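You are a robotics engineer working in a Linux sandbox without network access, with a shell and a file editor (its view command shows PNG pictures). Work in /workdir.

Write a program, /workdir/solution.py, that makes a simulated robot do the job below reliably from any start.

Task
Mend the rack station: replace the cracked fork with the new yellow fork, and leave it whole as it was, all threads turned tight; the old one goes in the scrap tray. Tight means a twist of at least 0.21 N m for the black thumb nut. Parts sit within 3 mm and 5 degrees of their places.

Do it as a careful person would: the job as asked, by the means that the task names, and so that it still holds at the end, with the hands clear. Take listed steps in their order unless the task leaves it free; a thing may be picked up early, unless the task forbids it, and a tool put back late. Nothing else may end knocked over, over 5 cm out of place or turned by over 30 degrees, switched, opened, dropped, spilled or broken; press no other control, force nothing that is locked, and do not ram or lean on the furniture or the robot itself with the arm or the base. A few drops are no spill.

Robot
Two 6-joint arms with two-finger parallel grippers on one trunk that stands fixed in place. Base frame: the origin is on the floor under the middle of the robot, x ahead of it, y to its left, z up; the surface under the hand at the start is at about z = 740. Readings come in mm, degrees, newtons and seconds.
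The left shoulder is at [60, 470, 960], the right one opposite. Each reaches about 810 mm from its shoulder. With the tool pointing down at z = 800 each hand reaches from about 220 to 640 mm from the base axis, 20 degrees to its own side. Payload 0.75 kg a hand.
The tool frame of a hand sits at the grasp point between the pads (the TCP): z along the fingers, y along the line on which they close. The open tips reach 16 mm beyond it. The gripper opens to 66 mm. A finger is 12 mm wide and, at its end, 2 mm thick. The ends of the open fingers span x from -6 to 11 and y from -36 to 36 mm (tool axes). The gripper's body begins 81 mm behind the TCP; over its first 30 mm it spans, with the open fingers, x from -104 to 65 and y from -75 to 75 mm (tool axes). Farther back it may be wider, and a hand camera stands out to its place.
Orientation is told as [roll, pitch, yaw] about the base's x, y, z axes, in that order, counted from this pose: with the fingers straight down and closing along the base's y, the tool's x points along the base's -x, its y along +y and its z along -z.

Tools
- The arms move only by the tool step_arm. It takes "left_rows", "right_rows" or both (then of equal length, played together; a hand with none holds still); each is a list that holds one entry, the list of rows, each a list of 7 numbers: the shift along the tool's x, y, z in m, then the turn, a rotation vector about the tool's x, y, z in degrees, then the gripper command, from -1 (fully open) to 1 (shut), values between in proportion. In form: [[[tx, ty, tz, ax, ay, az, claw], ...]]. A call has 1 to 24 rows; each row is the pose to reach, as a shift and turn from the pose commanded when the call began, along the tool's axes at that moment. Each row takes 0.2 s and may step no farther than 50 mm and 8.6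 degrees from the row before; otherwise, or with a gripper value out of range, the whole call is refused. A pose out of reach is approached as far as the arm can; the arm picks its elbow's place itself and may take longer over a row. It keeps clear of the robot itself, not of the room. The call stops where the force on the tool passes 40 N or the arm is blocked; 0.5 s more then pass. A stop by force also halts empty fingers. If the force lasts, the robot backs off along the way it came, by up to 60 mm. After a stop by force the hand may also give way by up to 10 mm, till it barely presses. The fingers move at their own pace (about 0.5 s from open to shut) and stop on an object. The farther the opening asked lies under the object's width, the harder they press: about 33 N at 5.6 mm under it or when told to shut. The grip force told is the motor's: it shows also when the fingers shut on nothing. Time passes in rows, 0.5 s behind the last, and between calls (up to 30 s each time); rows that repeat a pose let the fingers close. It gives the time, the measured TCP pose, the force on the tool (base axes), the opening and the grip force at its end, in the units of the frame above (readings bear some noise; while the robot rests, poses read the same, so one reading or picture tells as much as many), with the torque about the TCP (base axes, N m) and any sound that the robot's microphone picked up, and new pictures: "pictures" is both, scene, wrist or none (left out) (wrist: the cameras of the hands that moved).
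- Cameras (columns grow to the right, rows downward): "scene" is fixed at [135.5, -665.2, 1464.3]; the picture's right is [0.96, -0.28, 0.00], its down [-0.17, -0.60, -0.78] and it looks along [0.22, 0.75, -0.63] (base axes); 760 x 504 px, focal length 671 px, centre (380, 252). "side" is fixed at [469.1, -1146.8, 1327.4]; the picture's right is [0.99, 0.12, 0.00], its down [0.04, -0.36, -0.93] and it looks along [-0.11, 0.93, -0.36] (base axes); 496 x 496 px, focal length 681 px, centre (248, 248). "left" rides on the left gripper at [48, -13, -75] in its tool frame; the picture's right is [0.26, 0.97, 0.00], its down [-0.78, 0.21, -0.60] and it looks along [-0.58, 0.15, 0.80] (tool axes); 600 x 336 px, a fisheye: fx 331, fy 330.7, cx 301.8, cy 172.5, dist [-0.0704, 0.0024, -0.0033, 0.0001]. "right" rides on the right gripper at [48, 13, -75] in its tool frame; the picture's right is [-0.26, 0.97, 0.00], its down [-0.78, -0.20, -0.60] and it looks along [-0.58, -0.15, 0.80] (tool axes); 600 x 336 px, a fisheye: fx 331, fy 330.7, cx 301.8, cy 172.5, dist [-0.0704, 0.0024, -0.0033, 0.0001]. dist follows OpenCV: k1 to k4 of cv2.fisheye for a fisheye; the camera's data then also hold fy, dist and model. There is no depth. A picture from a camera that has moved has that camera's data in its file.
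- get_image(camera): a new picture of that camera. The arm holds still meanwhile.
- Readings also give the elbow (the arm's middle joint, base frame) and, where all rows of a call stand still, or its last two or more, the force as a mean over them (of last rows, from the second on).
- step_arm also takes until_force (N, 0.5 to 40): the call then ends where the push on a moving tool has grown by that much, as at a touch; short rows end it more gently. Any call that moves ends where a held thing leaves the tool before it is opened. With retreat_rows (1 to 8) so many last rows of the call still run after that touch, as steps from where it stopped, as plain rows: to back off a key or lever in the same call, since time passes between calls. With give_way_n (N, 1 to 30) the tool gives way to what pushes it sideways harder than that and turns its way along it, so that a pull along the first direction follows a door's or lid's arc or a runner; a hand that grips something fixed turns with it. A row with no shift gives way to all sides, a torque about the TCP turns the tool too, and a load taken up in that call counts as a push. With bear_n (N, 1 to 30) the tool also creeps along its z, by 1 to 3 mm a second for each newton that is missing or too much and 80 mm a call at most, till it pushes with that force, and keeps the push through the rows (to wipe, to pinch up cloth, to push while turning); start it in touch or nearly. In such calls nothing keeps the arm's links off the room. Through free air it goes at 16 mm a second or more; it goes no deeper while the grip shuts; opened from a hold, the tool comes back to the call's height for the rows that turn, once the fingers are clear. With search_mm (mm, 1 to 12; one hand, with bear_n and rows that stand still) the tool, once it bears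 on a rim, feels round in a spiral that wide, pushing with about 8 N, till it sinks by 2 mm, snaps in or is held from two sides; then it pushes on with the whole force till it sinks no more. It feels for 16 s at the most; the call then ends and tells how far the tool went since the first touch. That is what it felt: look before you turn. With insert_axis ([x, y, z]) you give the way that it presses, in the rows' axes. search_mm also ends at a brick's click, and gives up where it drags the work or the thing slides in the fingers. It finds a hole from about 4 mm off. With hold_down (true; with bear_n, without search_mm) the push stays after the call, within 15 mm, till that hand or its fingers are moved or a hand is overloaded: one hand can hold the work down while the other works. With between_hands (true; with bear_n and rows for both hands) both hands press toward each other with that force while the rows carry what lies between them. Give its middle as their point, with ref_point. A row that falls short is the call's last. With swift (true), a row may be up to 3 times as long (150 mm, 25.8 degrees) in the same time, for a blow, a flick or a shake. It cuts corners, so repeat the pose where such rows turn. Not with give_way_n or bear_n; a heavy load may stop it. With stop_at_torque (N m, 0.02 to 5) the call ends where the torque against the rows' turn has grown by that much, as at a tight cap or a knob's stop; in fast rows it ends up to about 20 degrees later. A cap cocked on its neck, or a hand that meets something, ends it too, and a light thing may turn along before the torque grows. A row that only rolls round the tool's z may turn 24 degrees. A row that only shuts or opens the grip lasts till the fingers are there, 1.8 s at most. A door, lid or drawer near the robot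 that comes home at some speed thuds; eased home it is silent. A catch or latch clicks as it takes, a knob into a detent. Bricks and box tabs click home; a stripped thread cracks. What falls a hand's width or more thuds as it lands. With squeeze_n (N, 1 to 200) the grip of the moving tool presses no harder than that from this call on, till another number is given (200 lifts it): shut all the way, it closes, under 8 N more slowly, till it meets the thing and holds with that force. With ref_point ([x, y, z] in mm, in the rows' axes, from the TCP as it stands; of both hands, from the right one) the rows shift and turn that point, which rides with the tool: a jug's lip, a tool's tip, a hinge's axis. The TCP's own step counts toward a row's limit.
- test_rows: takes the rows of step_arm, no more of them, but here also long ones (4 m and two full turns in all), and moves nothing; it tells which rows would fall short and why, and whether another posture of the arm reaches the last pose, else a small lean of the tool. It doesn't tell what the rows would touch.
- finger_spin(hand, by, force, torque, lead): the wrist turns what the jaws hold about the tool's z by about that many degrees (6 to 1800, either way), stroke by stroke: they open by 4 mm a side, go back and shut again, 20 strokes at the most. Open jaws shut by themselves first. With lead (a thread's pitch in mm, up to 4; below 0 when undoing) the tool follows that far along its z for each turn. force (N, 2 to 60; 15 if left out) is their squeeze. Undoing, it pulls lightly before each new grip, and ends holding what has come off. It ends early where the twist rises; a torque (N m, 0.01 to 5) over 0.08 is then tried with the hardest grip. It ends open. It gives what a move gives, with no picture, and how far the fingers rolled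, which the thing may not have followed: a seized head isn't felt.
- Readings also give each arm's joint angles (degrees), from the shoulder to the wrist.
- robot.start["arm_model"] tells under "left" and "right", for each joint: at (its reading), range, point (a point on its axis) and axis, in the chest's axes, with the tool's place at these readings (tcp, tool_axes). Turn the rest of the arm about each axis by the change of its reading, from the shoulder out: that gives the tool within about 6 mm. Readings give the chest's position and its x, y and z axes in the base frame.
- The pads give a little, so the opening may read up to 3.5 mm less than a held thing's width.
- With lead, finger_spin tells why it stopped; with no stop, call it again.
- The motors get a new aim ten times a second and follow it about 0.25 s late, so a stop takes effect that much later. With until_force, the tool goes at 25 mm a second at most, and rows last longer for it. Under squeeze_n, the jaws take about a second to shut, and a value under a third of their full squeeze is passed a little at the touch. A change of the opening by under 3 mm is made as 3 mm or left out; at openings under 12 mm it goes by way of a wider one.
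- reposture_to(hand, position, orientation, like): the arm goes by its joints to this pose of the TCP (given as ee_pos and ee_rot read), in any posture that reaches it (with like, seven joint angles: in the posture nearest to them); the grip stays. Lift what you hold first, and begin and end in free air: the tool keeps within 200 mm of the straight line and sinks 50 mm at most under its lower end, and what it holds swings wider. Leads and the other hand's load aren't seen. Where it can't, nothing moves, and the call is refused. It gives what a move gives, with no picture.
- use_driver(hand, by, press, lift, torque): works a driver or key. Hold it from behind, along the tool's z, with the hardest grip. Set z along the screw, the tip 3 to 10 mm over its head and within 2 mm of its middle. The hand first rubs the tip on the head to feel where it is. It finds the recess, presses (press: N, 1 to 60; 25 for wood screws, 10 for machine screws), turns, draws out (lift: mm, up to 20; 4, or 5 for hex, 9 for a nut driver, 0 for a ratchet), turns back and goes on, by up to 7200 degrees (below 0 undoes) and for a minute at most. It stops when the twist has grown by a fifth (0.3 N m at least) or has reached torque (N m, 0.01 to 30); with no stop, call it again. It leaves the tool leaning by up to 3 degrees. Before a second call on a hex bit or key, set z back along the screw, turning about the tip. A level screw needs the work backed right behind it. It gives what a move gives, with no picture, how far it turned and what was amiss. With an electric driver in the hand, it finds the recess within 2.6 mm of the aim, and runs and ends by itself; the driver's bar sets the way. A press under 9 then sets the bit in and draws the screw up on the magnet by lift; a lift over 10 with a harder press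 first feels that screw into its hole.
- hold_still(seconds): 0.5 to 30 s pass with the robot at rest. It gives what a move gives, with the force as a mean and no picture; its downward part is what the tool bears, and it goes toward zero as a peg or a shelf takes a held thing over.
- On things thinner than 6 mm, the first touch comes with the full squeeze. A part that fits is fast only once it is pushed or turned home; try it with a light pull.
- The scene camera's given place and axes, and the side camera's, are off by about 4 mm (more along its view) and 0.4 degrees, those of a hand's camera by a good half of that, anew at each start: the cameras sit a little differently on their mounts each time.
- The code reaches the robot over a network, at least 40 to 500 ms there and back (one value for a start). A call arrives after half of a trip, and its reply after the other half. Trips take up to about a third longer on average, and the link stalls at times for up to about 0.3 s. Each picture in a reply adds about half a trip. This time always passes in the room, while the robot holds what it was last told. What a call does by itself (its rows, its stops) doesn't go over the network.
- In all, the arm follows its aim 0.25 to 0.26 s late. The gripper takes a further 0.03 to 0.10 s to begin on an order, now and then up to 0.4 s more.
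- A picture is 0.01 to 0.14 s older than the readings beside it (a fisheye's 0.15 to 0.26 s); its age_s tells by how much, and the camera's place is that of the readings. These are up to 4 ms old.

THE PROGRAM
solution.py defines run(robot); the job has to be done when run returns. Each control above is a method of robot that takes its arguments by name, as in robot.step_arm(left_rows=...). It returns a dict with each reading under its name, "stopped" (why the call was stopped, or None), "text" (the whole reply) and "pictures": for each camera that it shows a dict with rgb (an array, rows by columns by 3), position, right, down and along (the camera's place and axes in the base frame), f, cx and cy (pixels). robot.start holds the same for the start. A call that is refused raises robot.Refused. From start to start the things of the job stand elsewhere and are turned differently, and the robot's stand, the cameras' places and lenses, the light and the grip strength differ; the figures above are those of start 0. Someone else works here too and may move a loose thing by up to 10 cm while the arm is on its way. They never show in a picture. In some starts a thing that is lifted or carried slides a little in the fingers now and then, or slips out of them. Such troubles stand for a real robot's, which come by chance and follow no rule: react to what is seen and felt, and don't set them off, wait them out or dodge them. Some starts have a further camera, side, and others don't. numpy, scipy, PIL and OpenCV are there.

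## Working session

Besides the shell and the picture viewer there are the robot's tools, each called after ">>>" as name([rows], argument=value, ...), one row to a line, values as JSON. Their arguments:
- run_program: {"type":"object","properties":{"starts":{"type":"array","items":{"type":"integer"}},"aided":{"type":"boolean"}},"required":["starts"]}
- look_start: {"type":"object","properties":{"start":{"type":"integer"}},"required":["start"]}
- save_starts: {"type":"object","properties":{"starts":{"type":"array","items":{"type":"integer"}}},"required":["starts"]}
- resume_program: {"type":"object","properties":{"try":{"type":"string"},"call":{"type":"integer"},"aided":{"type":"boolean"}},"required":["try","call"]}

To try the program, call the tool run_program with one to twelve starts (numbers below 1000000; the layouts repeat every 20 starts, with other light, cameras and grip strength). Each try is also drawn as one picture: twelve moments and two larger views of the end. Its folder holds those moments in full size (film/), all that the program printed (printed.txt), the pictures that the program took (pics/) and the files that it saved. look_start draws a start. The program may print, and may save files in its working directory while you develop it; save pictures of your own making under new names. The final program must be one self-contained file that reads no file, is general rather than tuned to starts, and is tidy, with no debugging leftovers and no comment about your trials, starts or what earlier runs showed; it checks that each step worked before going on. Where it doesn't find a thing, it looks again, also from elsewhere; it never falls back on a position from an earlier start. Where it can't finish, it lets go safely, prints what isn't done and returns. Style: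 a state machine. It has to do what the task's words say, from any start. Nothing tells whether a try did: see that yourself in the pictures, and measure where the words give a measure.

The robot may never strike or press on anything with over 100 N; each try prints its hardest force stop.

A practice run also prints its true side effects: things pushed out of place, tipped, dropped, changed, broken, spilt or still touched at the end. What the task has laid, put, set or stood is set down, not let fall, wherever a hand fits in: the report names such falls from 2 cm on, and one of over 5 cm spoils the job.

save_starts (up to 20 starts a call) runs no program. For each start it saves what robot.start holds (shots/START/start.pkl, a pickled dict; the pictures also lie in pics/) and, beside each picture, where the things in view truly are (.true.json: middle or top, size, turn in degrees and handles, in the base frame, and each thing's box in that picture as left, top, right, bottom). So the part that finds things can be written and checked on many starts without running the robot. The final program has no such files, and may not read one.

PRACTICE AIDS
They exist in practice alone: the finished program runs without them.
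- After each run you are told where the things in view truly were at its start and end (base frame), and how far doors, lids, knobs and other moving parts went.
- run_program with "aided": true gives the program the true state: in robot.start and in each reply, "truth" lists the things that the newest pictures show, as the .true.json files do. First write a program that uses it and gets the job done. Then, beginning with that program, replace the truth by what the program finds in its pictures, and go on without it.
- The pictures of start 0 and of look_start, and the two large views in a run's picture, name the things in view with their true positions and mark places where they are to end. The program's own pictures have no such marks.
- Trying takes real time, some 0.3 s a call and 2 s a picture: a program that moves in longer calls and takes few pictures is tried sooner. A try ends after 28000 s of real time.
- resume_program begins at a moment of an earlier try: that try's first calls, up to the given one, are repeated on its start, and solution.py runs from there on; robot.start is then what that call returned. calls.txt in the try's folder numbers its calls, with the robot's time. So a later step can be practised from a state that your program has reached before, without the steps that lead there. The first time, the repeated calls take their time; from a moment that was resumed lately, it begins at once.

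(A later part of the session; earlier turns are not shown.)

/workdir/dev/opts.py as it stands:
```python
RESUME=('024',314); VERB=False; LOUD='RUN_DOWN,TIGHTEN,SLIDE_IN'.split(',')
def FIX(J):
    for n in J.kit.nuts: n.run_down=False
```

```bash
cd /workdir && wc -l dev/p*.py && cat dev/r.sh dev/mk.sh dev/sub.py
```

```text
   75 dev/p1_geom.py
  128 dev/p2_shapes.py
  135 dev/p3_parts.py
  257 dev/p4_view.py
  296 dev/p5_arm.py
  103 dev/p6_room.py
  230 dev/p7_plan.py
  490 dev/p8_job.py
   75 dev/parmodel.py
    6 dev/pics.py
 1795 total
# sh dev/r.sh [RUN CALL] [LOUD states]
if [ -n "$2" ]; then R="('$1',$2)"; else R=None; fi
echo "RESUME=$R; VERB=False; LOUD='$3'.split(',')" > /workdir/dev/opts.py; sh /workdir/dev/mk.sh rec.py
cd /workdir/dev; cat p1_geom.py p2_shapes.py p3_parts.py p4_view.py p5_arm.py p6_room.py p7_plan.py p8_job.py "$@" > ../solution.py
def sub(f,a,b):
    f='/workdir/dev/'+f; s=open(f).read(); assert s.count(a)==1,(f,a,s.count(a)); open(f,'w').write(s.replace(a,b))
def cut(f,a,b,new):
    f='/workdir/dev/'+f; s=open(f).read(); assert s.count(a)==1,(f,a,s.count(a)); i=s.index(a); j=s.index(b,i) if b else len(s); open(f,'w').write(s[:i]+new+s[j:])
```

```bash
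cd /workdir && cat dev/p8_job.py
```

```text
# --------------------------------------------------------------------------
# The job
# --------------------------------------------------------------------------

State = Enum("State", "SURVEY CHOOSE SEARCH APPROACH UNSCREW GRASP SET_DOWN LOWER_ON RUN_DOWN TIGHTEN SLIDE_IN INSPECT "
                      "RECOVER RETIRE DONE")

PITCH = 1.25
STROKE_END = 160.0
GROOVE_PLAY = 2.0
FIRST_GAP = 1.2
TOUCH_TWIST = 0.14
TIGHT_TWIST = 0.36
MAX_SETBACKS = 25


def flat_doubt(shift, yaw):
    return spread(shift, shift, 0.05, 0.05, 0.05, yaw)


def turned_doubt(doubt, frame):
    turned = np.kron(np.eye(2), frame[:3, :3])
    return turned @ doubt @ turned.T


class Job:
    """The state machine. Each state's method does its step, checks it, and names the next state."""

    def __init__(self, robot):
        self.robot = robot
        self.arms = [Arm(robot, "left"), Arm(robot, "right")]
        self.kit = Kit()
        self.station = self.ground = None
        self.move = None
        self.held = None
        self.setbacks = 0

    def run(self, state=State.SURVEY):
        while state is not State.DONE:
            try:
                state = getattr(self, state.name.lower())()
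            except (Setback, self.robot.Refused) as trouble:
                self.setbacks += 1
                print(f"{state.name.lower()}: {trouble}")
                state = State.DONE if state is State.RETIRE else State.RECOVER

    # Seeing.

    def things(self, *but):
        return [(BASE, self.station)] + self.kit.things(*but)

    def load_of(self, arm):
        """The part in this hand, if any."""
        if self.move and self.move.arm is arm and self.move.part.place is Place.HAND:
            return self.move.part
        return None

    def look(self, arm):
        """Takes a hand's picture, checks how its load sits, and takes its bearings on the station."""
        view = arm.look()
        load = self.load_of(arm)
        if load:
            self.watch_load(arm, view, load)
            view.blockers.append((load.shape, inv(arm.mount) @ self.held))
        firm = [part for part in self.kit.all if part.place is Place.SEAT and part.tight]
        group = [(BASE, pose())] + [(part.shape, inv(self.station) @ part.at) for part in firm]
        arm.sight(view, group, self.station, others=self.kit.things(*firm), least=0.4)
        return view

    def watch_load(self, arm, view, load):
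        """Follows a part that slides in the fingers."""
        if abs(arm.gap - load.width) > 5:
            load.place, load.at = Place.LOST, arm.tool @ self.held
            raise Setback(f"{load.name} has left the hand")
        back = inv(arm.tool @ arm.mount)
        others = [(shape, back @ at) for shape, at in self.things()]
        pivot = inv(self.held) @ TIPS
        group, guess = [(load.shape, inv(pivot))], inv(arm.mount) @ TIPS
        still, slid = (locate(view, group, guess, turned_doubt(spread(*sigmas), guess), others)
                       for sigmas in ((0.3, 0.3, 0.3, 0.3, 0.5, 0.3), (3.5, 0.6, 3.5, 1, 6, 1)))
        fit = slid if slid.score > still.score + 0.06 else still
        if fit.score > 0.35:
            self.held = arm.mount @ fit.at @ inv(pivot)

    def confirm(self, arm, view, part, shift=6.0, least=0.42):
        """Measures anew where a part stands that no hand holds. Tells whether it is there."""
        yaw = 0.05 if not part.period else 0.7 if part is self.kit.holder else shift
        at, _ = arm.sight(view, part.group, part.at, flat_doubt(shift, yaw), self.things(part), least)
        if at is not None:
            part.at = at
        return at is not None

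    def insist(self, arm, view, part, least=0.42):
        if not self.confirm(arm, view, part, least=least):
            part.place = Place.LOST
            raise Setback(f"{part.name} is not where it was")

    def sights(self):
        """Pictures of the whole table from ever more places, each with its camera's pose."""
        view = View(self.robot.get_image(camera="scene")["pictures"]["scene"])
        yield view, view.told
        for shift in ((0, 0, 0), (70, -110, -30), (40, 60, -50)):
            for arm in self.arms:
                self.park(arm, shift)
                view = arm.look() if self.station is None else self.look(arm)
                yield view, arm.tool @ arm.mount
                self.park(arm)

    def pick_out(self, view, camera, group, spots, yaws, others=(), tint=None):
        """The best fit of the group anywhere on the spots: its pose and its score."""
        back = inv(camera)
        doubt = turned_doubt(spread(5, 5, 1.5, 0.7, 0.7, 5), back)
        fits = [locate(view, group, back @ at, doubt, [(shape, back @ place) for shape, place in others], tries=1)
                for at in scan(view, camera, group, spots, yaws, others, tint)]
        best = max((fit for fit in fits if fit.count > 20), key=lambda fit: fit.score, default=None)
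        if best is None:
            return None, 0.0
        at = camera @ best.at
        return upright(*at[:2, 3], spots[0, 2], yaw_of(at)), best.score

    def find(self, part, sights):
        """Looks for a part on the table until a picture shows it well."""
        x, y = self.station[:2, 3]
        spots = grid(max(x - 280, STAND_FRONT), x + 80, y - 360, y + 340, 4)
        yaws = np.arange(0, part.period or 1, 6 if part is self.kit.tray else 10)
        best, best_score = None, 0.45
        for view, camera in sights:
            at, score = self.pick_out(view, camera, part.group, spots, yaws, self.things(part), part.tint)
            if score > best_score:
                best, best_score = at, score
            if best_score > 0.6:
                break
        if best is None:
            raise Setback(f"{part.name} is nowhere to be seen")
        if part.at is not None and part.period == 180 and abs(wrap(yaw_of(best) - yaw_of(part.at))) > 90:
            best = best @ rolled(180)
        part.place, part.at = Place.TABLE, best

    # Moving.

    def go(self, arm, target, **options):
        reply = arm.go(target, **options)
        if reply["stopped"]:
            self.check_load(arm)
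            raise Setback(f"the {arm.side} arm was stopped")

    def check_load(self, arm):
        load = self.load_of(arm)
        if load and abs(arm.gap - load.width) > 5:
            load.place, load.at = Place.LOST, arm.tool @ self.held
            raise Setback(f"{load.name} has left the hand")

    def travel(self, arm, target):
        """Goes to the target by the lowest way that clears everything."""
        target, begin = arm.within_reach(target), arm.tool
        corners = [begin, target]
        if self.ground is not None:
            relief = Relief(self.ground, self.things())
            points = np.r_[HAND_BODY, finger_points(arm.gap)]
            if self.load_of(arm):
                points = np.r_[points, carry(self.held, self.move.part.cloud)]
            for level in np.arange(min(begin[2, 3], target[2, 3]), 1100, 12.0):
                corners = [arm.within_reach(raised(end, max(level - end[2, 3], 0))) for end in (begin, target)]
                if all(relief.room(carry(tool, points), 16) > 14 for tool in arm.course(*corners, 12.0)):
                    break
        for stop in (*corners, target):
            if np.abs(between(arm.tool, stop)).max() > 4:
                self.go(arm, stop)

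    def park(self, arm, shift=(0, 0, 0)):
        """Takes a hand up and out to its own side, from where its camera overlooks the table."""
        side = 1 if arm.side == "left" else -1
        x, y, z = np.array([230, 330, 1030]) + shift
        middle = (450, 0) if self.station is None else self.station[:2, 3] - (60, 0)
        self.travel(arm, hand_at(x, side * y, z, np.degrees(np.arctan2(middle[1] - side * y, middle[0] - x))))

    def holding(self, height):
        """The tool's pose that has the held part this far above its target."""
        return raised(self.move.target, height) @ inv(self.held)

    def off_target(self):
        """The step from its target to where the held part is."""
        return between(self.move.target, self.move.arm.tool @ self.held)

    def press_down(self, rest=0.0, wiggle=0.0):
        """Lowers the held part until the hand lags behind because it stands. Gives its height there."""
        for height in rest - np.array([2.5, 5, 7.5, 10, 13]):
            self.go(self.move.arm, self.holding(height), pace=1.2, free=False, wiggle=wiggle)
            stands = self.off_target()[2]
            if stands - height > 3 and (stands < rest + 2.5 or stands - height > 10):
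                break
        self.check_load(self.move.arm)
        return stands

    def let_go(self, place):
        """Opens the hand, draws it up clear of the part and measures where that stands."""
        part, arm = self.move.part, self.move.arm
        at = arm.tool @ self.held
        arm.fingers_to(part.opening)
        floor = self.move.target[2, 3] + (part.rest if place is Place.SEAT else 0)
        part.place, part.at = place, upright(*at[:2, 3], floor, yaw_of(at))
        self.go(arm, raised(arm.tool, self.clear_height() + 10), pace=15.0, free=False)
        return self.look(arm)

    def clear_height(self):
        """How far over its grip the fingertips are clear of the part's top."""
        return self.move.part.top + 26 - self.move.grip[2, 3]

    # States.

    def survey(self):
        kit = self.kit
        for arm in self.arms:
            self.park(arm)
        seated = [kit.old_fork, kit.bar, *kit.nuts, kit.holder]
        group = [(BASE, pose())] + [(part.shape, part.seat) for part in seated]
        for view, camera in self.sights():
            at, score = self.pick_out(view, camera, group, grid(280, 640, -300, 300, 5), range(-30, 31, 10))
            if score > 0.45:
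                self.station = at
                break
        else:
            raise Setback("the station is nowhere to be seen")
        for part in seated:
            part.place, part.at = Place.SEAT, self.station @ part.seat
        sights = self.sights()
        first = list(islice(sights, 3))
        for part in (kit.tray, kit.new_fork):
            self.find(part, chain(first, sights))
        self.ground = ground_heights(first, self.things(), self.station)
        return State.CHOOSE

    def choose(self):
        if any(part.place is Place.LOST for part in self.kit.all):
            return State.SEARCH
        nut = self.kit.nut_to_turn()
        if nut:
            self.move = Planner(nut, self.kit, self.arms, self.station, self.ground).fetch(Place.SEAT)
        elif self.kit.need():
            self.move = next_move(self.kit, self.arms, self.station, self.ground)
        else:
            return State.INSPECT
        self.move.part.at = self.move.start
        return State.APPROACH

    def search(self):
        for arm in self.arms:
            self.park(arm)
        for part in self.kit.all:
            if part.place is Place.LOST:
                self.find(part, self.sights())
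        return State.CHOOSE

    def approach(self):
        """Comes down over the part with open fingers, looking at each height."""
        part, arm, grip = self.move.part, self.move.arm, self.move.grip
        self.park(self.arms[arm is self.arms[0]])
        clear = self.clear_height()
        self.travel(arm, raised(part.at @ grip, clear + 45))
        arm.fingers_to(part.opening)
        for height in (clear, 0, 0):
            view = self.look(arm)
            if part.place is not Place.SEAT:
                self.insist(arm, view, part, 0.42 if height == clear else 0.3)
                if np.abs(between(self.move.start, part.at)).max() > 12:
                    return State.CHOOSE
            if height or arm.tool[2, 3] > (part.at @ grip)[2, 3] + 6:
                self.go(arm, raised(part.at @ grip, height), pace=10.0)
        arm.settle(arm.within_reach(part.at @ grip), 0.9, 1.5, 4)
        if np.abs(between(arm.tool, part.at @ grip)[:3]).max() > 3:
            raise Setback(f"the fingers don't get around {part.name}")
        if part not in self.kit.nuts or part.place is not Place.SEAT:
            return State.GRASP
        if self.move.goal is not Place.SEAT:
            return State.UNSCREW
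        return State.TIGHTEN if part.run_down else State.RUN_DOWN

    def shut_on(self):
        part, arm = self.move.part, self.move.arm
        arm.fingers_to(0)
        if abs(arm.gap - part.width) > 3.5:
            arm.fingers_to(part.opening)
            raise Setback(f"the fingers missed {part.name}")

    def grasp(self):
        part, arm = self.move.part, self.move.arm
        self.shut_on()
        self.confirm(arm, self.look(arm), part, 0.5 if part.place is Place.SEAT else 1.5, 0.3)
        self.held = inv(arm.tool) @ part.at
        seated, part.place = part.place is Place.SEAT, Place.HAND
        begin = arm.tool
        if seated and part is self.kit.holder:
            for back in (8, 16, 24, 32, 42, 55):
                self.go(arm, pose(self.station[:3, :3] @ (-back, 0, 1.5)) @ begin, pace=4.0, free=False)
        else:
            self.go(arm, raised(begin, part.lift + 4 if seated else 16), pace=4.0, free=False)
        self.check_load(arm)
        if np.linalg.norm(between(begin, arm.tool)[:3]) < (part.lift - 6 if seated else 6):
            raise Setback(f"{part.name} does not come free")
        return self.carry_state()

    def carry_state(self):
        if self.move.goal is not Place.SEAT:
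            return State.SET_DOWN
        return State.SLIDE_IN if self.move.part is self.kit.holder else State.LOWER_ON

    def nut_height(self):
        return self.move.part.at[2, 3] - TABLE_Z - NUT_SEAT

    def take_nut_anew(self, twist):
        """Opens the fingers, turns the wrist there, measures how high the nut stands and grips it."""
        nut, arm = self.move.part, self.move.arm
        if arm.claw > 0:
            arm.fingers_to(nut.opening)
        arm.roll(twist - arm.twist)
        view = self.look(arm)
        at, _ = arm.sight(view, nut.group, nut.at, spread(0.3, 0.3, 2.5, 1, 1, 0.05), self.things(nut), 0.42)
        if at is not None:
            nut.at = raised(nut.at, 0.7 * (at[2, 3] - nut.at[2, 3]))
        tool = nut.at @ self.move.grip
        arm.settle(tool @ rolled(yaw_of(inv(tool) @ arm.tool)), 1.3, 2.5, 3)
        self.shut_on()

    def turn_nut(self, angle, **options):
        """Turns the nut, clockwise above zero, by one stroke at most. Tells whether it stopped the hand."""
        nut, arm, way = self.move.part, self.move.arm, np.sign(angle)
        if arm.claw < 1 or way * (arm.twist + angle) > STROKE_END:
            self.take_nut_anew(-way * STROKE_END)
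            if way > 0 and self.nut_height() > nut.rest - 2:
                self.go(arm, raised(arm.tool, -2), free=False)
        before = arm.twist
        reply = arm.roll(way * min(abs(angle), STROKE_END - way * before), **options)
        nut.at = raised(nut.at, min(PITCH * (before - arm.twist) / 360, nut.rest - self.nut_height()))
        return bool(reply["stopped"])

    def leave_nut(self):
        arm = self.move.arm
        arm.fingers_to(self.move.part.opening)
        self.go(arm, raised(arm.tool, self.clear_height() + 10), pace=15.0, free=False)
        return State.CHOOSE

    def unscrew(self):
        nut, arm = self.move.part, self.move.arm
        nut.tight = nut.run_down = False
        for _ in range(14):
            self.turn_nut(-2 * STROKE_END)
            if self.nut_height() > nut.rest - 1.5:
                begin = arm.tool
                self.go(arm, raised(begin, 10), free=False)
                if arm.tool[2, 3] > begin[2, 3] + 4:
                    self.held, nut.place = inv(begin) @ nut.at, Place.HAND
                    self.go(arm, raised(begin, nut.lift), free=False)
                    return State.SET_DOWN
                self.go(arm, begin, free=False)
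        raise Setback(f"{nut.name} does not come off")

    def set_down(self):
        move, tray = self.move, self.kit.tray
        part, arm = move.part, move.arm
        self.look(arm)
        for _ in range(3):
            part.at = arm.tool @ self.held
            planner = Planner(part, self.kit, self.arms, self.station, self.ground)
            move.target = planner.put_away(arm, inv(self.held), move.goal, move.target)
            self.travel(arm, raised(move.target, 60 if move.goal is Place.TRAY else 30) @ inv(self.held))
            view = self.look(arm)
            if move.goal is not Place.TRAY:
                break
            before = tray.at
            if not self.confirm(arm, view, tray):
                self.find(tray, chain([(view, arm.tool @ arm.mount)], self.sights()))
            move.target = tray.at @ inv(before) @ move.target
            if np.abs(between(before, tray.at)).max() < 10:
                break
        self.go(arm, self.holding(14), pace=8.0)
        self.look(arm)
        self.go(arm, self.holding(6), pace=2.0)
        if abs(self.press_down()) > 6:
            raise Setback(f"{part.name} does not come to stand")
        self.insist(arm, self.let_go(move.goal), part)
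        return State.CHOOSE

    def lower_on(self):
        """Threads the part onto its pins or studs."""
        part, arm, seat = self.move.part, self.move.arm, self.move.target
        self.travel(arm, self.holding(part.lead + 30))
        self.look(arm)
        for attempt in range(12):
            self.go(arm, self.holding(part.lead + 12), pace=5.0)
            self.look(arm)
            self.go(arm, self.holding(part.lead + 4), pace=1.5)
            if np.linalg.norm(self.off_target()[:2]) > 1.5 and attempt % 3 < 2:
                continue
            self.go(arm, self.holding(part.lead - 6), pace=0.55, free=False, wiggle=0.2 + 0.02 * attempt)
            self.look(arm)
            if self.off_target()[2] < part.lead - 2.8:
                break
        else:
            raise Setback(f"{part.name} does not go on")
        if self.press_down(part.rest, wiggle=0.15) > part.rest + 3:
            raise Setback(f"{part.name} sticks on its way down")
        part.tight = part.run_down = False
        view = self.let_go(Place.SEAT)
        part.at = raised(seat, part.rest)
        if not self.confirm(arm, view, part, 0.7):
            raise Setback(f"{part.name} is not on its seat")
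        part.tight = part not in self.kit.nuts
        return State.CHOOSE

    def run_down(self):
        """Runs a nut down to just short of the bar, which rocks on the fork if one nut bears on it alone."""
        nut = self.move.part
        second = any(other.run_down for other in self.kit.nuts)
        for _ in range(18):
            rest = self.nut_height() - (-1.5 if second else FIRST_GAP)
            if rest < 0.2:
                break
            if self.turn_nut(360 * rest / PITCH, stop_at_torque=TOUCH_TWIST):
                self.turn_nut(-130)
                if self.nut_height() < 2.5:
                    break
        else:
            raise Setback(f"{nut.name} does not run down")
        nut.run_down = True
        return self.leave_nut()

    def tighten(self):
        """Turns a nut down on the bar, then on in small steps until two readings in a row tell that it is tight."""
        nut, arm = self.move.part, self.move.arm
        if not any(self.turn_nut(160, pace=8.0, stop_at_torque=TOUCH_TWIST) for _ in range(7)):
            raise Setback(f"{nut.name} does not come to bear")
        twists = [0.0]
        for _ in range(40):
            self.turn_nut(5 if twists[-1] < 0.25 else 3)
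            twists.append(arm.resistance)
            if min(twists[-2:]) > TIGHT_TWIST - 0.03 and np.mean(twists[-2:]) > TIGHT_TWIST:
                nut.tight, nut.at = True, self.station @ nut.seat
                return self.leave_nut()
        raise Setback(f"{nut.name} does not get tight")

    def slide_in(self):
        """Slides the holder's groove into the fork."""
        part, arm, seat = self.move.part, self.move.arm, self.move.target

        def tool(back, height):
            return pose(self.station[:3, :3] @ (-back, 0, height)) @ seat @ inv(self.held)

        def short():
            return -(inv(seat) @ arm.tool @ self.held)[0, 3]

        def advance(back):
            """Pushes on to there, feeling up and down for the groove where it doesn't go."""
            for offset in (0, 2.5, -2.5, 4.5, -4.5):
                self.go(arm, tool(back, GROOVE_PLAY + offset), pace=0.8 if offset else 1.5, free=False)
                if short() < max(back + 3.5, 2):
                    return True
            return False

        self.travel(arm, tool(62, 15))
        self.look(arm)
        for _ in range(4):
            self.go(arm, tool(44, GROOVE_PLAY), pace=4.0)
            self.look(arm)
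            arm.settle(tool(37, GROOVE_PLAY), 1.2, 1.0, 4)
            if all(advance(back) for back in (24, 17, 9, 1, -5)):
                break
        else:
            raise Setback(f"{part.name} does not go into the fork")
        self.press_down()
        part.tight = False
        view = self.let_go(Place.SEAT)
        if not self.confirm(arm, view, part, 2.0):
            raise Setback(f"{part.name} is not on its seat")
        part.tight = True
        return State.CHOOSE

    def inspect(self):
        return State.RETIRE

    def recover(self):
        return State.RETIRE

    def retire(self):
        for arm in self.arms:
            self.park(arm)
        return State.DONE


def run(robot):
    Job(robot).run()
```

```bash
cd /workdir && cat dev/p1_geom.py dev/p3_parts.py dev/p5_arm.py
```

```text
from dataclasses import dataclass
from enum import Enum
from itertools import chain, islice

import cv2
import numpy as np
from scipy.spatial import ConvexHull
from scipy.spatial.transform import Rotation

# --------------------------------------------------------------------------
# Poses (4 x 4, millimetres and degrees)
# --------------------------------------------------------------------------

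DOWN = np.diag([-1.0, 1.0, -1.0])
UP = np.array([0.0, 0.0, 1.0])


def unit(v):
    return v / (np.linalg.norm(v, axis=-1, keepdims=True) + 1e-12)


def turn(vector):
    return Rotation.from_rotvec(np.array(vector, float), degrees=True).as_matrix()


def turn_of(matrix):
    return Rotation.from_matrix(matrix[:3, :3]).as_rotvec(degrees=True)


def pose(place=(0, 0, 0), matrix=None):
    result = np.eye(4)
    result[:3, 3] = place
    if matrix is not None:
        result[:3, :3] = matrix
    return result


def upright(x, y, z, yaw=0.0):
    return pose((x, y, z), turn((0, 0, yaw)))


def inv(a):
    return pose(-a[:3, :3].T @ a[:3, 3], a[:3, :3].T)


def carry(a, points):
    return np.asarray(points, float) @ a[:3, :3].T + a[:3, 3]


def nudge(a, step):
    """The pose shifted by step[:3] and turned about its own origin by step[3:]."""
    return pose(a[:3, 3] + step[:3], turn(step[3:]) @ a[:3, :3])


def between(a, b):
    """The step that nudges pose a into pose b."""
    return np.r_[b[:3, 3] - a[:3, 3], turn_of(b[:3, :3] @ a[:3, :3].T)]


def yaw_of(a):
    return float(np.degrees(np.arctan2(a[1, 0] - a[0, 1], a[0, 0] + a[1, 1])))


def tilt_of(a):
    return float(np.degrees(np.arccos(np.clip(abs(a[2, 2]), 0, 1))))


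def wrap(angle, period=360.0):
    return (angle + period / 2) % period - period / 2


def spread(*sigmas):
    return np.diag(np.square(np.array(sigmas, float)))


def finger_shapes(side):
    """A finger's blade and knuckle; the blade's tip lies at y = 0."""
    def at(x, y, z):
        return np.array([x, side * y, z])

    front = [at(8.7, 0, 14.9), at(8.7, 1.7, 14.9), at(14.9, 15.4, -16), at(21.3, 26.5, -46)]
    back = [at(-1.2, 0, 14.9), at(-12.2, 3.0, -16), at(-23.0, 6.0, -46)]
    blade = Shape(1.5)
    blade.solid(front + back + [at(-1.2, 1.7, 14.9), at(25.7, 8, -67), at(25.7, 33, -67), at(-30.6, 8, -67),
                                at(-30.6, 33, -67)], BLACK)
    for a, b in [(back[0], front[0]), *zip(front, front[1:]), *zip(back, back[1:])]:
        blade.edge(a, b, 0.3)
    knuckle = Shape(1.0)
    knuckle.round(12.0, 12.0, 3.0, 25.5, BLACK, rims=())
    return blade, knuckle


FINGERS = {side: finger_shapes(side) for side in (-1, 1)}


def fingers(gap):
    """The fingers in the tool's frame."""
    group = []
    for side, (blade, knuckle) in FINGERS.items():
        group.append((blade, pose((0, side * gap / 2, 0))))
        group.append((knuckle, pose((16.3, side * gap / 2, -52.8), turn((-90 * side, 0, 0)))))
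    return group


# The station's frame: origin on the table under the block's middle, the fork reaching out along -x.
BLOCK_TOP = 70.0
BAR_SEAT = 84.0
NUT_SEAT = 96.0
STUD_TOP = 110.5
PIN_TOP = 80.0
STUD_Y = 48.0
PIN_Y = 14.0
SLOT_X = -60.0
HOLDER_SEAT = 28.0
TRAY_FLOOR = 4.0
TABLE_Z = 740.0


def base_shape():
    shape = Shape()
    shape.box(-29.8, 29.8, -84.8, 84.8, 0, 6.2, BLACK)
    shape.box(-24.6, 24.6, -65.6, 65.6, 6.2, BLOCK_TOP, WHITE)
    label = [(-24.7, -60.3, 38.7), (-24.7, -25.8, 38.7), (-24.7, -25.8, 55.3), (-24.7, -60.3, 55.3)]
    shape.solid(label + [(x + 0.02, y, z) for x, y, z in label], BLACK)
    for a, b in zip(label, label[1:] + label[:1]):
        shape.edge(a, b)
    for side in (-1, 1):
        shape.round(3.9, 3.9, BLOCK_TOP, STUD_TOP, STEEL, (0, side * STUD_Y))
        shape.round(3.0, 3.0, BLOCK_TOP, PIN_TOP, STEEL, (0, side * PIN_Y))
    return shape


def fork_shape(look):
    """Origin on the underside, between the two holes."""
    shape = Shape()
    shape.box(-23.8, 22, -28, 28, 0, 14, look)
    for side in (-1, 1):
        arc = [(SLOT_X + 18.5 * np.cos(a), side * 18.5 * np.sin(a)) for a in np.radians(np.linspace(0, 90, 7))]
        prong = [(-73, side * 18.5), (-82, side * 21.6), (-82, side * 26), (-76.2, side * 28)]
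        for z in (0, 10):
            shape.outline(arc + prong + [(-23.8, side * 28)], z, closed=False)
        shape.prism([arc[-1], *prong, (SLOT_X, side * 28)], 0, 10, look, edges=False)
        for a, b in zip(arc[::2], arc[2::2]):
            shape.prism([a, b, (b[0], side * 28), (-23.8, side * 28), (-23.8, a[1])], 0, 10, look, edges=False)
        shape.spot(3.2, 14, (0, side * PIN_Y), DARK_STEEL)
    return shape


def bar_shape():
    """Origin under the middle; the bar lies along y."""
    shape = Shape()
    shape.box(-12, 12, -62, 62, 0, 12, STEEL)
    for side in (-1, 1):
        shape.spot(4.8, 12, (0, side * STUD_Y), BLACK)
    return shape


def nut_shape():
    """Origin under the hub."""
    shape = Shape(1.5)
    shape.round(8.05, 8.05, 0, 7.1, BLACK, rims=(0,))
    shape.round(14.7, 14.7, 7.1, 19, BLACK)
    return shape


def holder_shape():
    """Origin under the nose; the flanges' flats face along x."""
    shape = Shape()
    for z0, z1 in ((34.8, 38.1), (52.1, 55.5)):
        rim = ring(23.4, 0, count=24)
        rim[:, 0] = np.clip(rim[:, 0], -21, 21)
        shape.solid(np.r_[rim + (0, 0, z0), rim + (0, 0, z1)], BEIGE)
        for z in (z0, z1):
            shape.circle(23.4, z, keep=lambda points: np.abs(points[:, 0]) < 20.5)
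            for x in (-21, 21):
                shape.edge((x, -10, z), (x, 10, z))
    shape.round(15.4, 15.4, 0, 5.6, BLACK, rims=(0,))
    shape.round(18.4, 18.4, 5.6, 22, BLACK)
    shape.round(14, 14, 22, 34.8, DARK_STEEL, rims=())
    shape.round(18, 18, 38.1, 52.1, DARK_STEEL, rims=())
    shape.round(15.95, 8.63, 55.5, 104.65, OLIVE)
    shape.round(7.92, 7.92, 104.65, 108.4, BLACK, rims=(1,))
    shape.round(4.05, 4.05, 108.4, 117.5, BLACK, rims=())
    shape.round(4.05, 6.1, 117.5, 120, BLACK, rims=())
    shape.round(6.1, 6.1, 120, 123, BLACK, rims=(1,))
    return shape


def tray_shape():
    """Origin under the middle; the long sides lie along x."""
    shape = Shape(4.0)
    shape.box(-88, 88, -58, 58, 0, TRAY_FLOOR, RED, edges=False)
    for side in (-1, 1):
        shape.box(-90, 90, side * 57, side * 60, 0, 25, RED, edges=False)
        shape.box(side * 87, side * 90, -60, 60, 0, 25, RED, edges=False)
        for z in (0, 25):
            shape.edge((-90, side * 60, z), (90, side * 60, z), 8)
            shape.edge((side * 90, -60, z), (side * 90, 60, z), 8)
    return shape


BASE = base_shape()
TRAY = tray_shape()
OLD_FORK = fork_shape(OCHRE)
NEW_FORK = fork_shape(YELLOW)
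BAR = bar_shape()
NUT = nut_shape()
HOLDER = holder_shape()


# --------------------------------------------------------------------------
# The arms
# --------------------------------------------------------------------------

TOOL_LENGTH = 199.75
FULL_REACH = 604.5
WRIST_REACH = 601.0
FULL_GAP = 66.0
PLAY = np.array([0.32, 0.8, 0.42, 0.09, 0.17, 0.36])
SAG = np.array([0.0, -0.03, -0.8, -0.1, 0.35, 0.0])
STRETCH_SAG = np.array([0.0, -0.36, 0.58, 0.0, -0.3, 0.0])
JOINT_MARGIN = np.array([5.0, 5.0, 5.0, 5.0, 5.0, 9.0])
TIPS = pose((0, 0, 13))
WANDER = np.array([1.0, 1.0, 1.0, 0.4, 0.4, 0.4])


class Chain:
    """An arm's six joints."""

    def __init__(self, model, chest):
        used = [k for k, axis in enumerate(model["axis"]) if any(axis)]
        self.used = used
        self.rest = np.array(model["at"], float)[used]
        self.limits = np.array(model["range"], float)[used]
        self.axes = unit(np.array(model["axis"], float)[used] @ chest[:3, :3].T)
        self.points = carry(chest, np.array(model["point"], float)[used])
        u, _, v = np.linalg.svd(np.array(model["tool_axes"], float).T)
        self.tool = chest @ pose(model["tcp"], u @ v)
        self.shoulder = self.points[1]
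        self.clockwise = np.sign(self.axes[5] @ self.tool[:3, 2])

    def forward(self, joints):
        """The tool's pose, and how it is nudged by a degree of each joint."""
        link = np.eye(4)
        axes, points = [], []
        for axis, point, swing in zip(self.axes, self.points, turn(self.axes * (joints - self.rest)[:, None])):
            axes.append(link[:3, :3] @ axis)
            points.append(carry(link, point))
            link = link @ pose(point - swing @ point, swing)
        tool = link @ self.tool
        return tool, np.r_[np.radians(1) * np.cross(axes, tool[:3, 3] - points).T, np.array(axes).T]

    def seed(self, target):
        """Joint angles in the usual posture, with the shoulder and the wrist turned toward the target."""
        joints = self.rest.copy()
        before, after = self.tool[:2, 3] - self.shoulder[:2], target[:2, 3] - self.shoulder[:2]
        joints[0] += np.sign(self.axes[0][2]) * wrap(np.degrees(np.arctan2(*after[::-1]) - np.arctan2(*before[::-1])))
        joints[5] += self.clockwise * yaw_of(inv(self.forward(joints)[0]) @ target)
        return joints

    def solve(self, target, joints):
        joints = np.array(joints, float)
        wrist = target[:3, 3] - TOOL_LENGTH * target[:3, 2] - self.shoulder
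        target = pose(-unit(wrist) * max(np.linalg.norm(wrist) - FULL_REACH, 0)) @ target
        for _ in range(40):
            tool, jacobian = self.forward(joints)
            miss = between(tool, target)
            if np.abs(miss).max() < 0.003:
                break
            step = np.linalg.solve(jacobian.T @ jacobian + 1e-5 * np.eye(6), jacobian.T @ miss)
            joints += step * min(1, 15 / np.abs(step).max())
            joints[2] = max(joints[2], 14.0)
        return joints

    def stretch(self, tool):
        return np.linalg.norm(tool[:3, 3] - TOOL_LENGTH * tool[:3, 2] - self.shoulder)


class Arm:
    """One arm. Poses given to it are true ones; it allows for its own misreading and its joints' friction."""

    def __init__(self, robot, side):
        self.robot, self.side = robot, side
        start = robot.start
        u, _, v = np.linalg.svd(np.array(start["chest axes"], float).T)
        self.chain = Chain(start["arm_model"][side], pose(start["chest position"], u @ v))
        self.absorb(start)
        self.aim = self.read.copy()
        self.claw = -1.0
        self.sag = SAG.copy()
        self.lead = np.zeros(6)
        self.bias = np.zeros(18)
        self.bias_doubt = spread(1.5, 1, 1, 2.5, 2.5, 2, 10, 10, 3, 1, 1, 1.5, *WANDER)
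        self.last_seen = self.read.copy()
        view = View(start["pictures"][side])
        self.mount = inv(locate(view, fingers(self.gap), inv(view.told) @ self.read, spread(2, 2, 2.5, .25, .25, .25)).at)

    def absorb(self, reply):
        def value(name):
            return reply[f"{self.side}_{name}"]

        self.read = pose(value("ee_pos"), Rotation.from_euler("xyz", value("ee_rot"), degrees=True).as_matrix() @ DOWN)
        self.joints = self.chain.solve(self.read, np.array(value("joint angles"), float)[self.chain.used])
        self.gap, self.grip = value("finger_gap"), value("finger_force")
        self.force, self.torque = np.array(value("ft_force"), float), np.array(value("torque"), float)

    # What the arm reads against where it is.

    def bias_map(self, joints):
        return np.c_[self.chain.forward(joints)[1], np.eye(6), np.eye(6)]

    @property
    def tool(self):
        return nudge(self.read, self.bias_map(self.joints) @ self.bias)

    def as_read(self, target):
        read, joints = target, self.chain.seed(target)
        for _ in range(3):
            joints = self.chain.solve(read, joints)
            read = nudge(target, -self.bias_map(joints) @ self.bias)
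        return read

    def wander(self):
        """Lets the local part of the misreading fade with the way travelled."""
        step = between(self.last_seen, self.read)
        kept = np.exp(-(1.0 + np.linalg.norm(step[:3]) + np.linalg.norm(step[3:])) / 150)
        fade = np.r_[np.ones(12), np.full(6, kept)]
        self.bias *= fade
        self.bias_doubt *= np.outer(fade, fade)
        self.bias_doubt[12:, 12:] += (1 - kept ** 2) * spread(*WANDER)
        self.last_seen = self.read.copy()

    def tool_doubt(self):
        mapping = self.bias_map(self.joints)
        return mapping @ self.bias_doubt @ mapping.T

    def learn(self, tool, doubt):
        """Takes in that the tool is at this pose, which leaves this doubt."""
        mapping = self.bias_map(self.joints)
        before = self.tool_doubt()
        gain = self.bias_doubt @ mapping.T @ np.linalg.inv(before)
        self.bias = self.bias + gain @ (between(self.read, tool) - mapping @ self.bias)
        self.bias_doubt = self.bias_doubt - gain @ (before - doubt) @ gain.T

    # Seeing.

    def look(self):
        view = View(self.robot.get_image(camera=self.side)["pictures"][self.side])
        view.blockers = [(shape, inv(self.mount) @ place) for shape, place in fingers(self.gap)]
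        self.wander()
        return view

    def sight(self, view, group, at, doubt=np.zeros((6, 6)), others=(), least=0.5):
        """Finds a group near the pose at, and learns from that where the tool is. Gives its pose and the fit."""
        tool, own = self.tool, self.tool_doubt()
        back = inv(tool @ self.mount)
        turned = np.kron(np.eye(2), back[:3, :3])
        lever = np.eye(6)
        lever[:3, 3:] = np.radians(1) * np.cross(np.eye(3), at[:3, 3] - tool[:3, 3]).T
        moved = -turned @ lever
        prior = moved @ own @ moved.T + turned @ doubt @ turned.T
        fit = locate(view, group, back @ at, prior, [(shape, back @ place) for shape, place in others])
        if fit.score < least:
            return None, fit
        known = np.linalg.inv(prior)
        at = nudge(at, doubt @ turned.T @ known @ between(back @ at, fit.at))
        gain = own @ moved.T @ known
        self.learn(at @ inv(self.mount @ fit.at), own - gain @ (prior - fit.doubt) @ gain.T)
        return at, fit

    # Moving.

    def within_reach(self, target, lift=0.0):
        """The target, leant about the fingertips as little as lets the arm reach it and a lift above it."""
        high = raised(target, lift)
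        spare = WRIST_REACH + self.chain.stretch(high) - self.chain.stretch(self.as_read(high))
        axis = unit(np.cross(target[:3, 3] - self.chain.shoulder, UP))
        for lean in np.arange(0, 45, 0.5):
            leant = nudge(target @ TIPS, np.r_[0, 0, 0, lean * axis]) @ inv(TIPS)
            if self.chain.stretch(raised(leant, lift)) <= spare:
                break
        return leant

    def joints_at(self, read):
        joints = self.chain.solve(read, self.chain.seed(read))
        joints[5] = wrap(joints[5])
        return joints

    def reaches(self, target, lift):
        """Whether the target and a lift above it lie within the arm's length and its joints' ranges."""
        if self.chain.stretch(raised(target, lift)) > WRIST_REACH + 12:
            return False
        read = self.as_read(raised(target, lift))
        joints = self.joints_at(read)
        low, high = self.chain.limits.T + JOINT_MARGIN * np.array([[1], [-1]])
        return self.chain.stretch(read) <= WRIST_REACH + 1 and bool(np.all((joints > low) & (joints < high)))

    def send(self, aims, **options):
        """Plays commanded poses as rows."""
        rows = []
        for aim in aims:
            step = inv(self.aim) @ aim
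            rows.append([*map(float, step[:3, 3] / 1000), *map(float, turn_of(step)), float(self.claw)])
        reply = self.robot.step_arm(**{f"{self.side}_rows": [rows]}, **options)
        self.absorb(reply)
        self.aim = self.read if reply["stopped"] or "out of reach" in reply["text"] else aims[-1]
        return reply

    def play_joints(self, path):
        """Plays commanded joint angles, in as many rows and calls as they need."""
        aims, last = [], self.aim
        for joints in path:
            step = between(last, self.chain.forward(joints)[0])
            count = int(max(np.linalg.norm(step[:3]) / 48, np.linalg.norm(step[3:]) / 8.2)) + 1
            aims += [nudge(last, step * (k + 1) / count) for k in range(count)]
            last = aims[-1]
        for k in range(0, len(aims), 24):
            reply = self.send(aims[k:k + 24])
            if self.aim is self.read:
                break
        return reply

    def follow(self, way, free=True):
        """Goes through these joint angles, each joint led by its friction's play; free moves teach the sag."""
        begin, path = self.joints, []
        for before, joints in zip([begin, *way], way):
            self.lead = np.clip(self.lead + (joints - before) / 0.1, -1, 1)
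            path.append(joints + self.sag + STRETCH_SAG / np.sin(np.radians(joints[2] / 2)) + self.lead * PLAY)
        reply = self.play_joints(path)
        if free and not reply["stopped"]:
            short = way[-1] - self.joints
            self.sag += 0.5 * short / max(1.0, np.abs(short).max() / 1.5)
        return reply

    def course(self, begin, end, pace):
        """Read poses on the straight way, with the wrist turning the way that its range allows."""
        twist = self.chain.clockwise * (self.joints_at(end)[5] - self.joints_at(begin)[5])
        step = between(begin, end @ rolled(-twist))
        count = int(max(np.linalg.norm(step[:3]) / pace, np.linalg.norm(step[3:] + twist * end[:3, 2]) / 7)) + 1
        shares = [*np.arange(1, count) / count, 1 - 0.4 / count, 1 - 0.1 / count, 1, 1]
        return [nudge(begin, step * share) @ rolled(twist * share) for share in shares]

    def go(self, target, pace=30.0, free=True, wiggle=0.0):
        """Goes straight to the target by pace a row, the wrist circling by wiggle degrees on the way."""
        joints, way = self.joints, []
        for read in self.course(self.read, self.as_read(self.within_reach(target)), pace):
            joints = self.chain.solve(read, joints)
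            way.append(joints)
        for k in range(len(way) - 3):
            way[k] = way[k] + wiggle * np.array([0, 0, 0, np.cos(1.1 * k), np.sin(1.1 * k), 2 * np.sin(0.7 * k)])
        return self.follow(way, free)

    def settle(self, target, flat=0.7, height=1.0, tries=6):
        """Comes at the target anew from just above until it is met."""
        goal = self.as_read(target)
        joints = self.chain.solve(goal, self.joints)
        back = joints - self.chain.solve(raised(goal, 5), joints) + (0.2, 0.3, 0, 0.2, 0, 0.4)
        for k in range(tries + 1):
            miss = between(self.read, goal)
            if np.linalg.norm(miss[:2]) <= flat and abs(miss[2]) <= height and np.abs(miss[3:]).max() <= flat:
                return True
            if k < tries:
                self.follow([joints - back * share for share in (1, 1, 1, 0.8, 0.6, 0.45, 0.3, 0.2, 0.1, 0.05, 0, 0)])
        return False

    @property
    def twist(self):
        """Where the wrist stands in its range, clockwise from above."""
        return self.chain.clockwise * self.joints[5]

    def roll(self, angle, pace=23.0, **options):
        """Turns the wrist alone; above zero is clockwise from above."""
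        count = int(abs(angle) / pace) + 1
        reply = self.send([self.aim @ rolled(angle * (k + 1) / count) for k in range(count)], **options)
        if reply["stopped"]:
            self.follow([self.joints], free=False)
        return reply

    @property
    def resistance(self):
        """The torque against a clockwise turn of the wrist."""
        return -self.torque @ self.read[:3, 2]

    def fingers_to(self, gap, **options):
        self.claw = 1 - 2 * gap / FULL_GAP
        return self.send([self.aim] * 2, **options)


def raised(a, height):
    return pose((0, 0, height)) @ a


def rolled(angle):
    return pose(matrix=turn((0, 0, angle)))


def hand_at(x, y, z, yaw, lean=0.0):
    """The tool pointing down, its fingers swung by lean away from its camera's side."""
    return upright(x, y, z, yaw) @ pose(matrix=turn((0, -lean, 0)) @ DOWN)



def pinch_at(x, y, z, yaw, lean=0.0):
    """The same, with the middle of the fingertips at that place."""
    return hand_at(x, y, z, yaw, lean) @ pose((-3.5, 0, -14))
```

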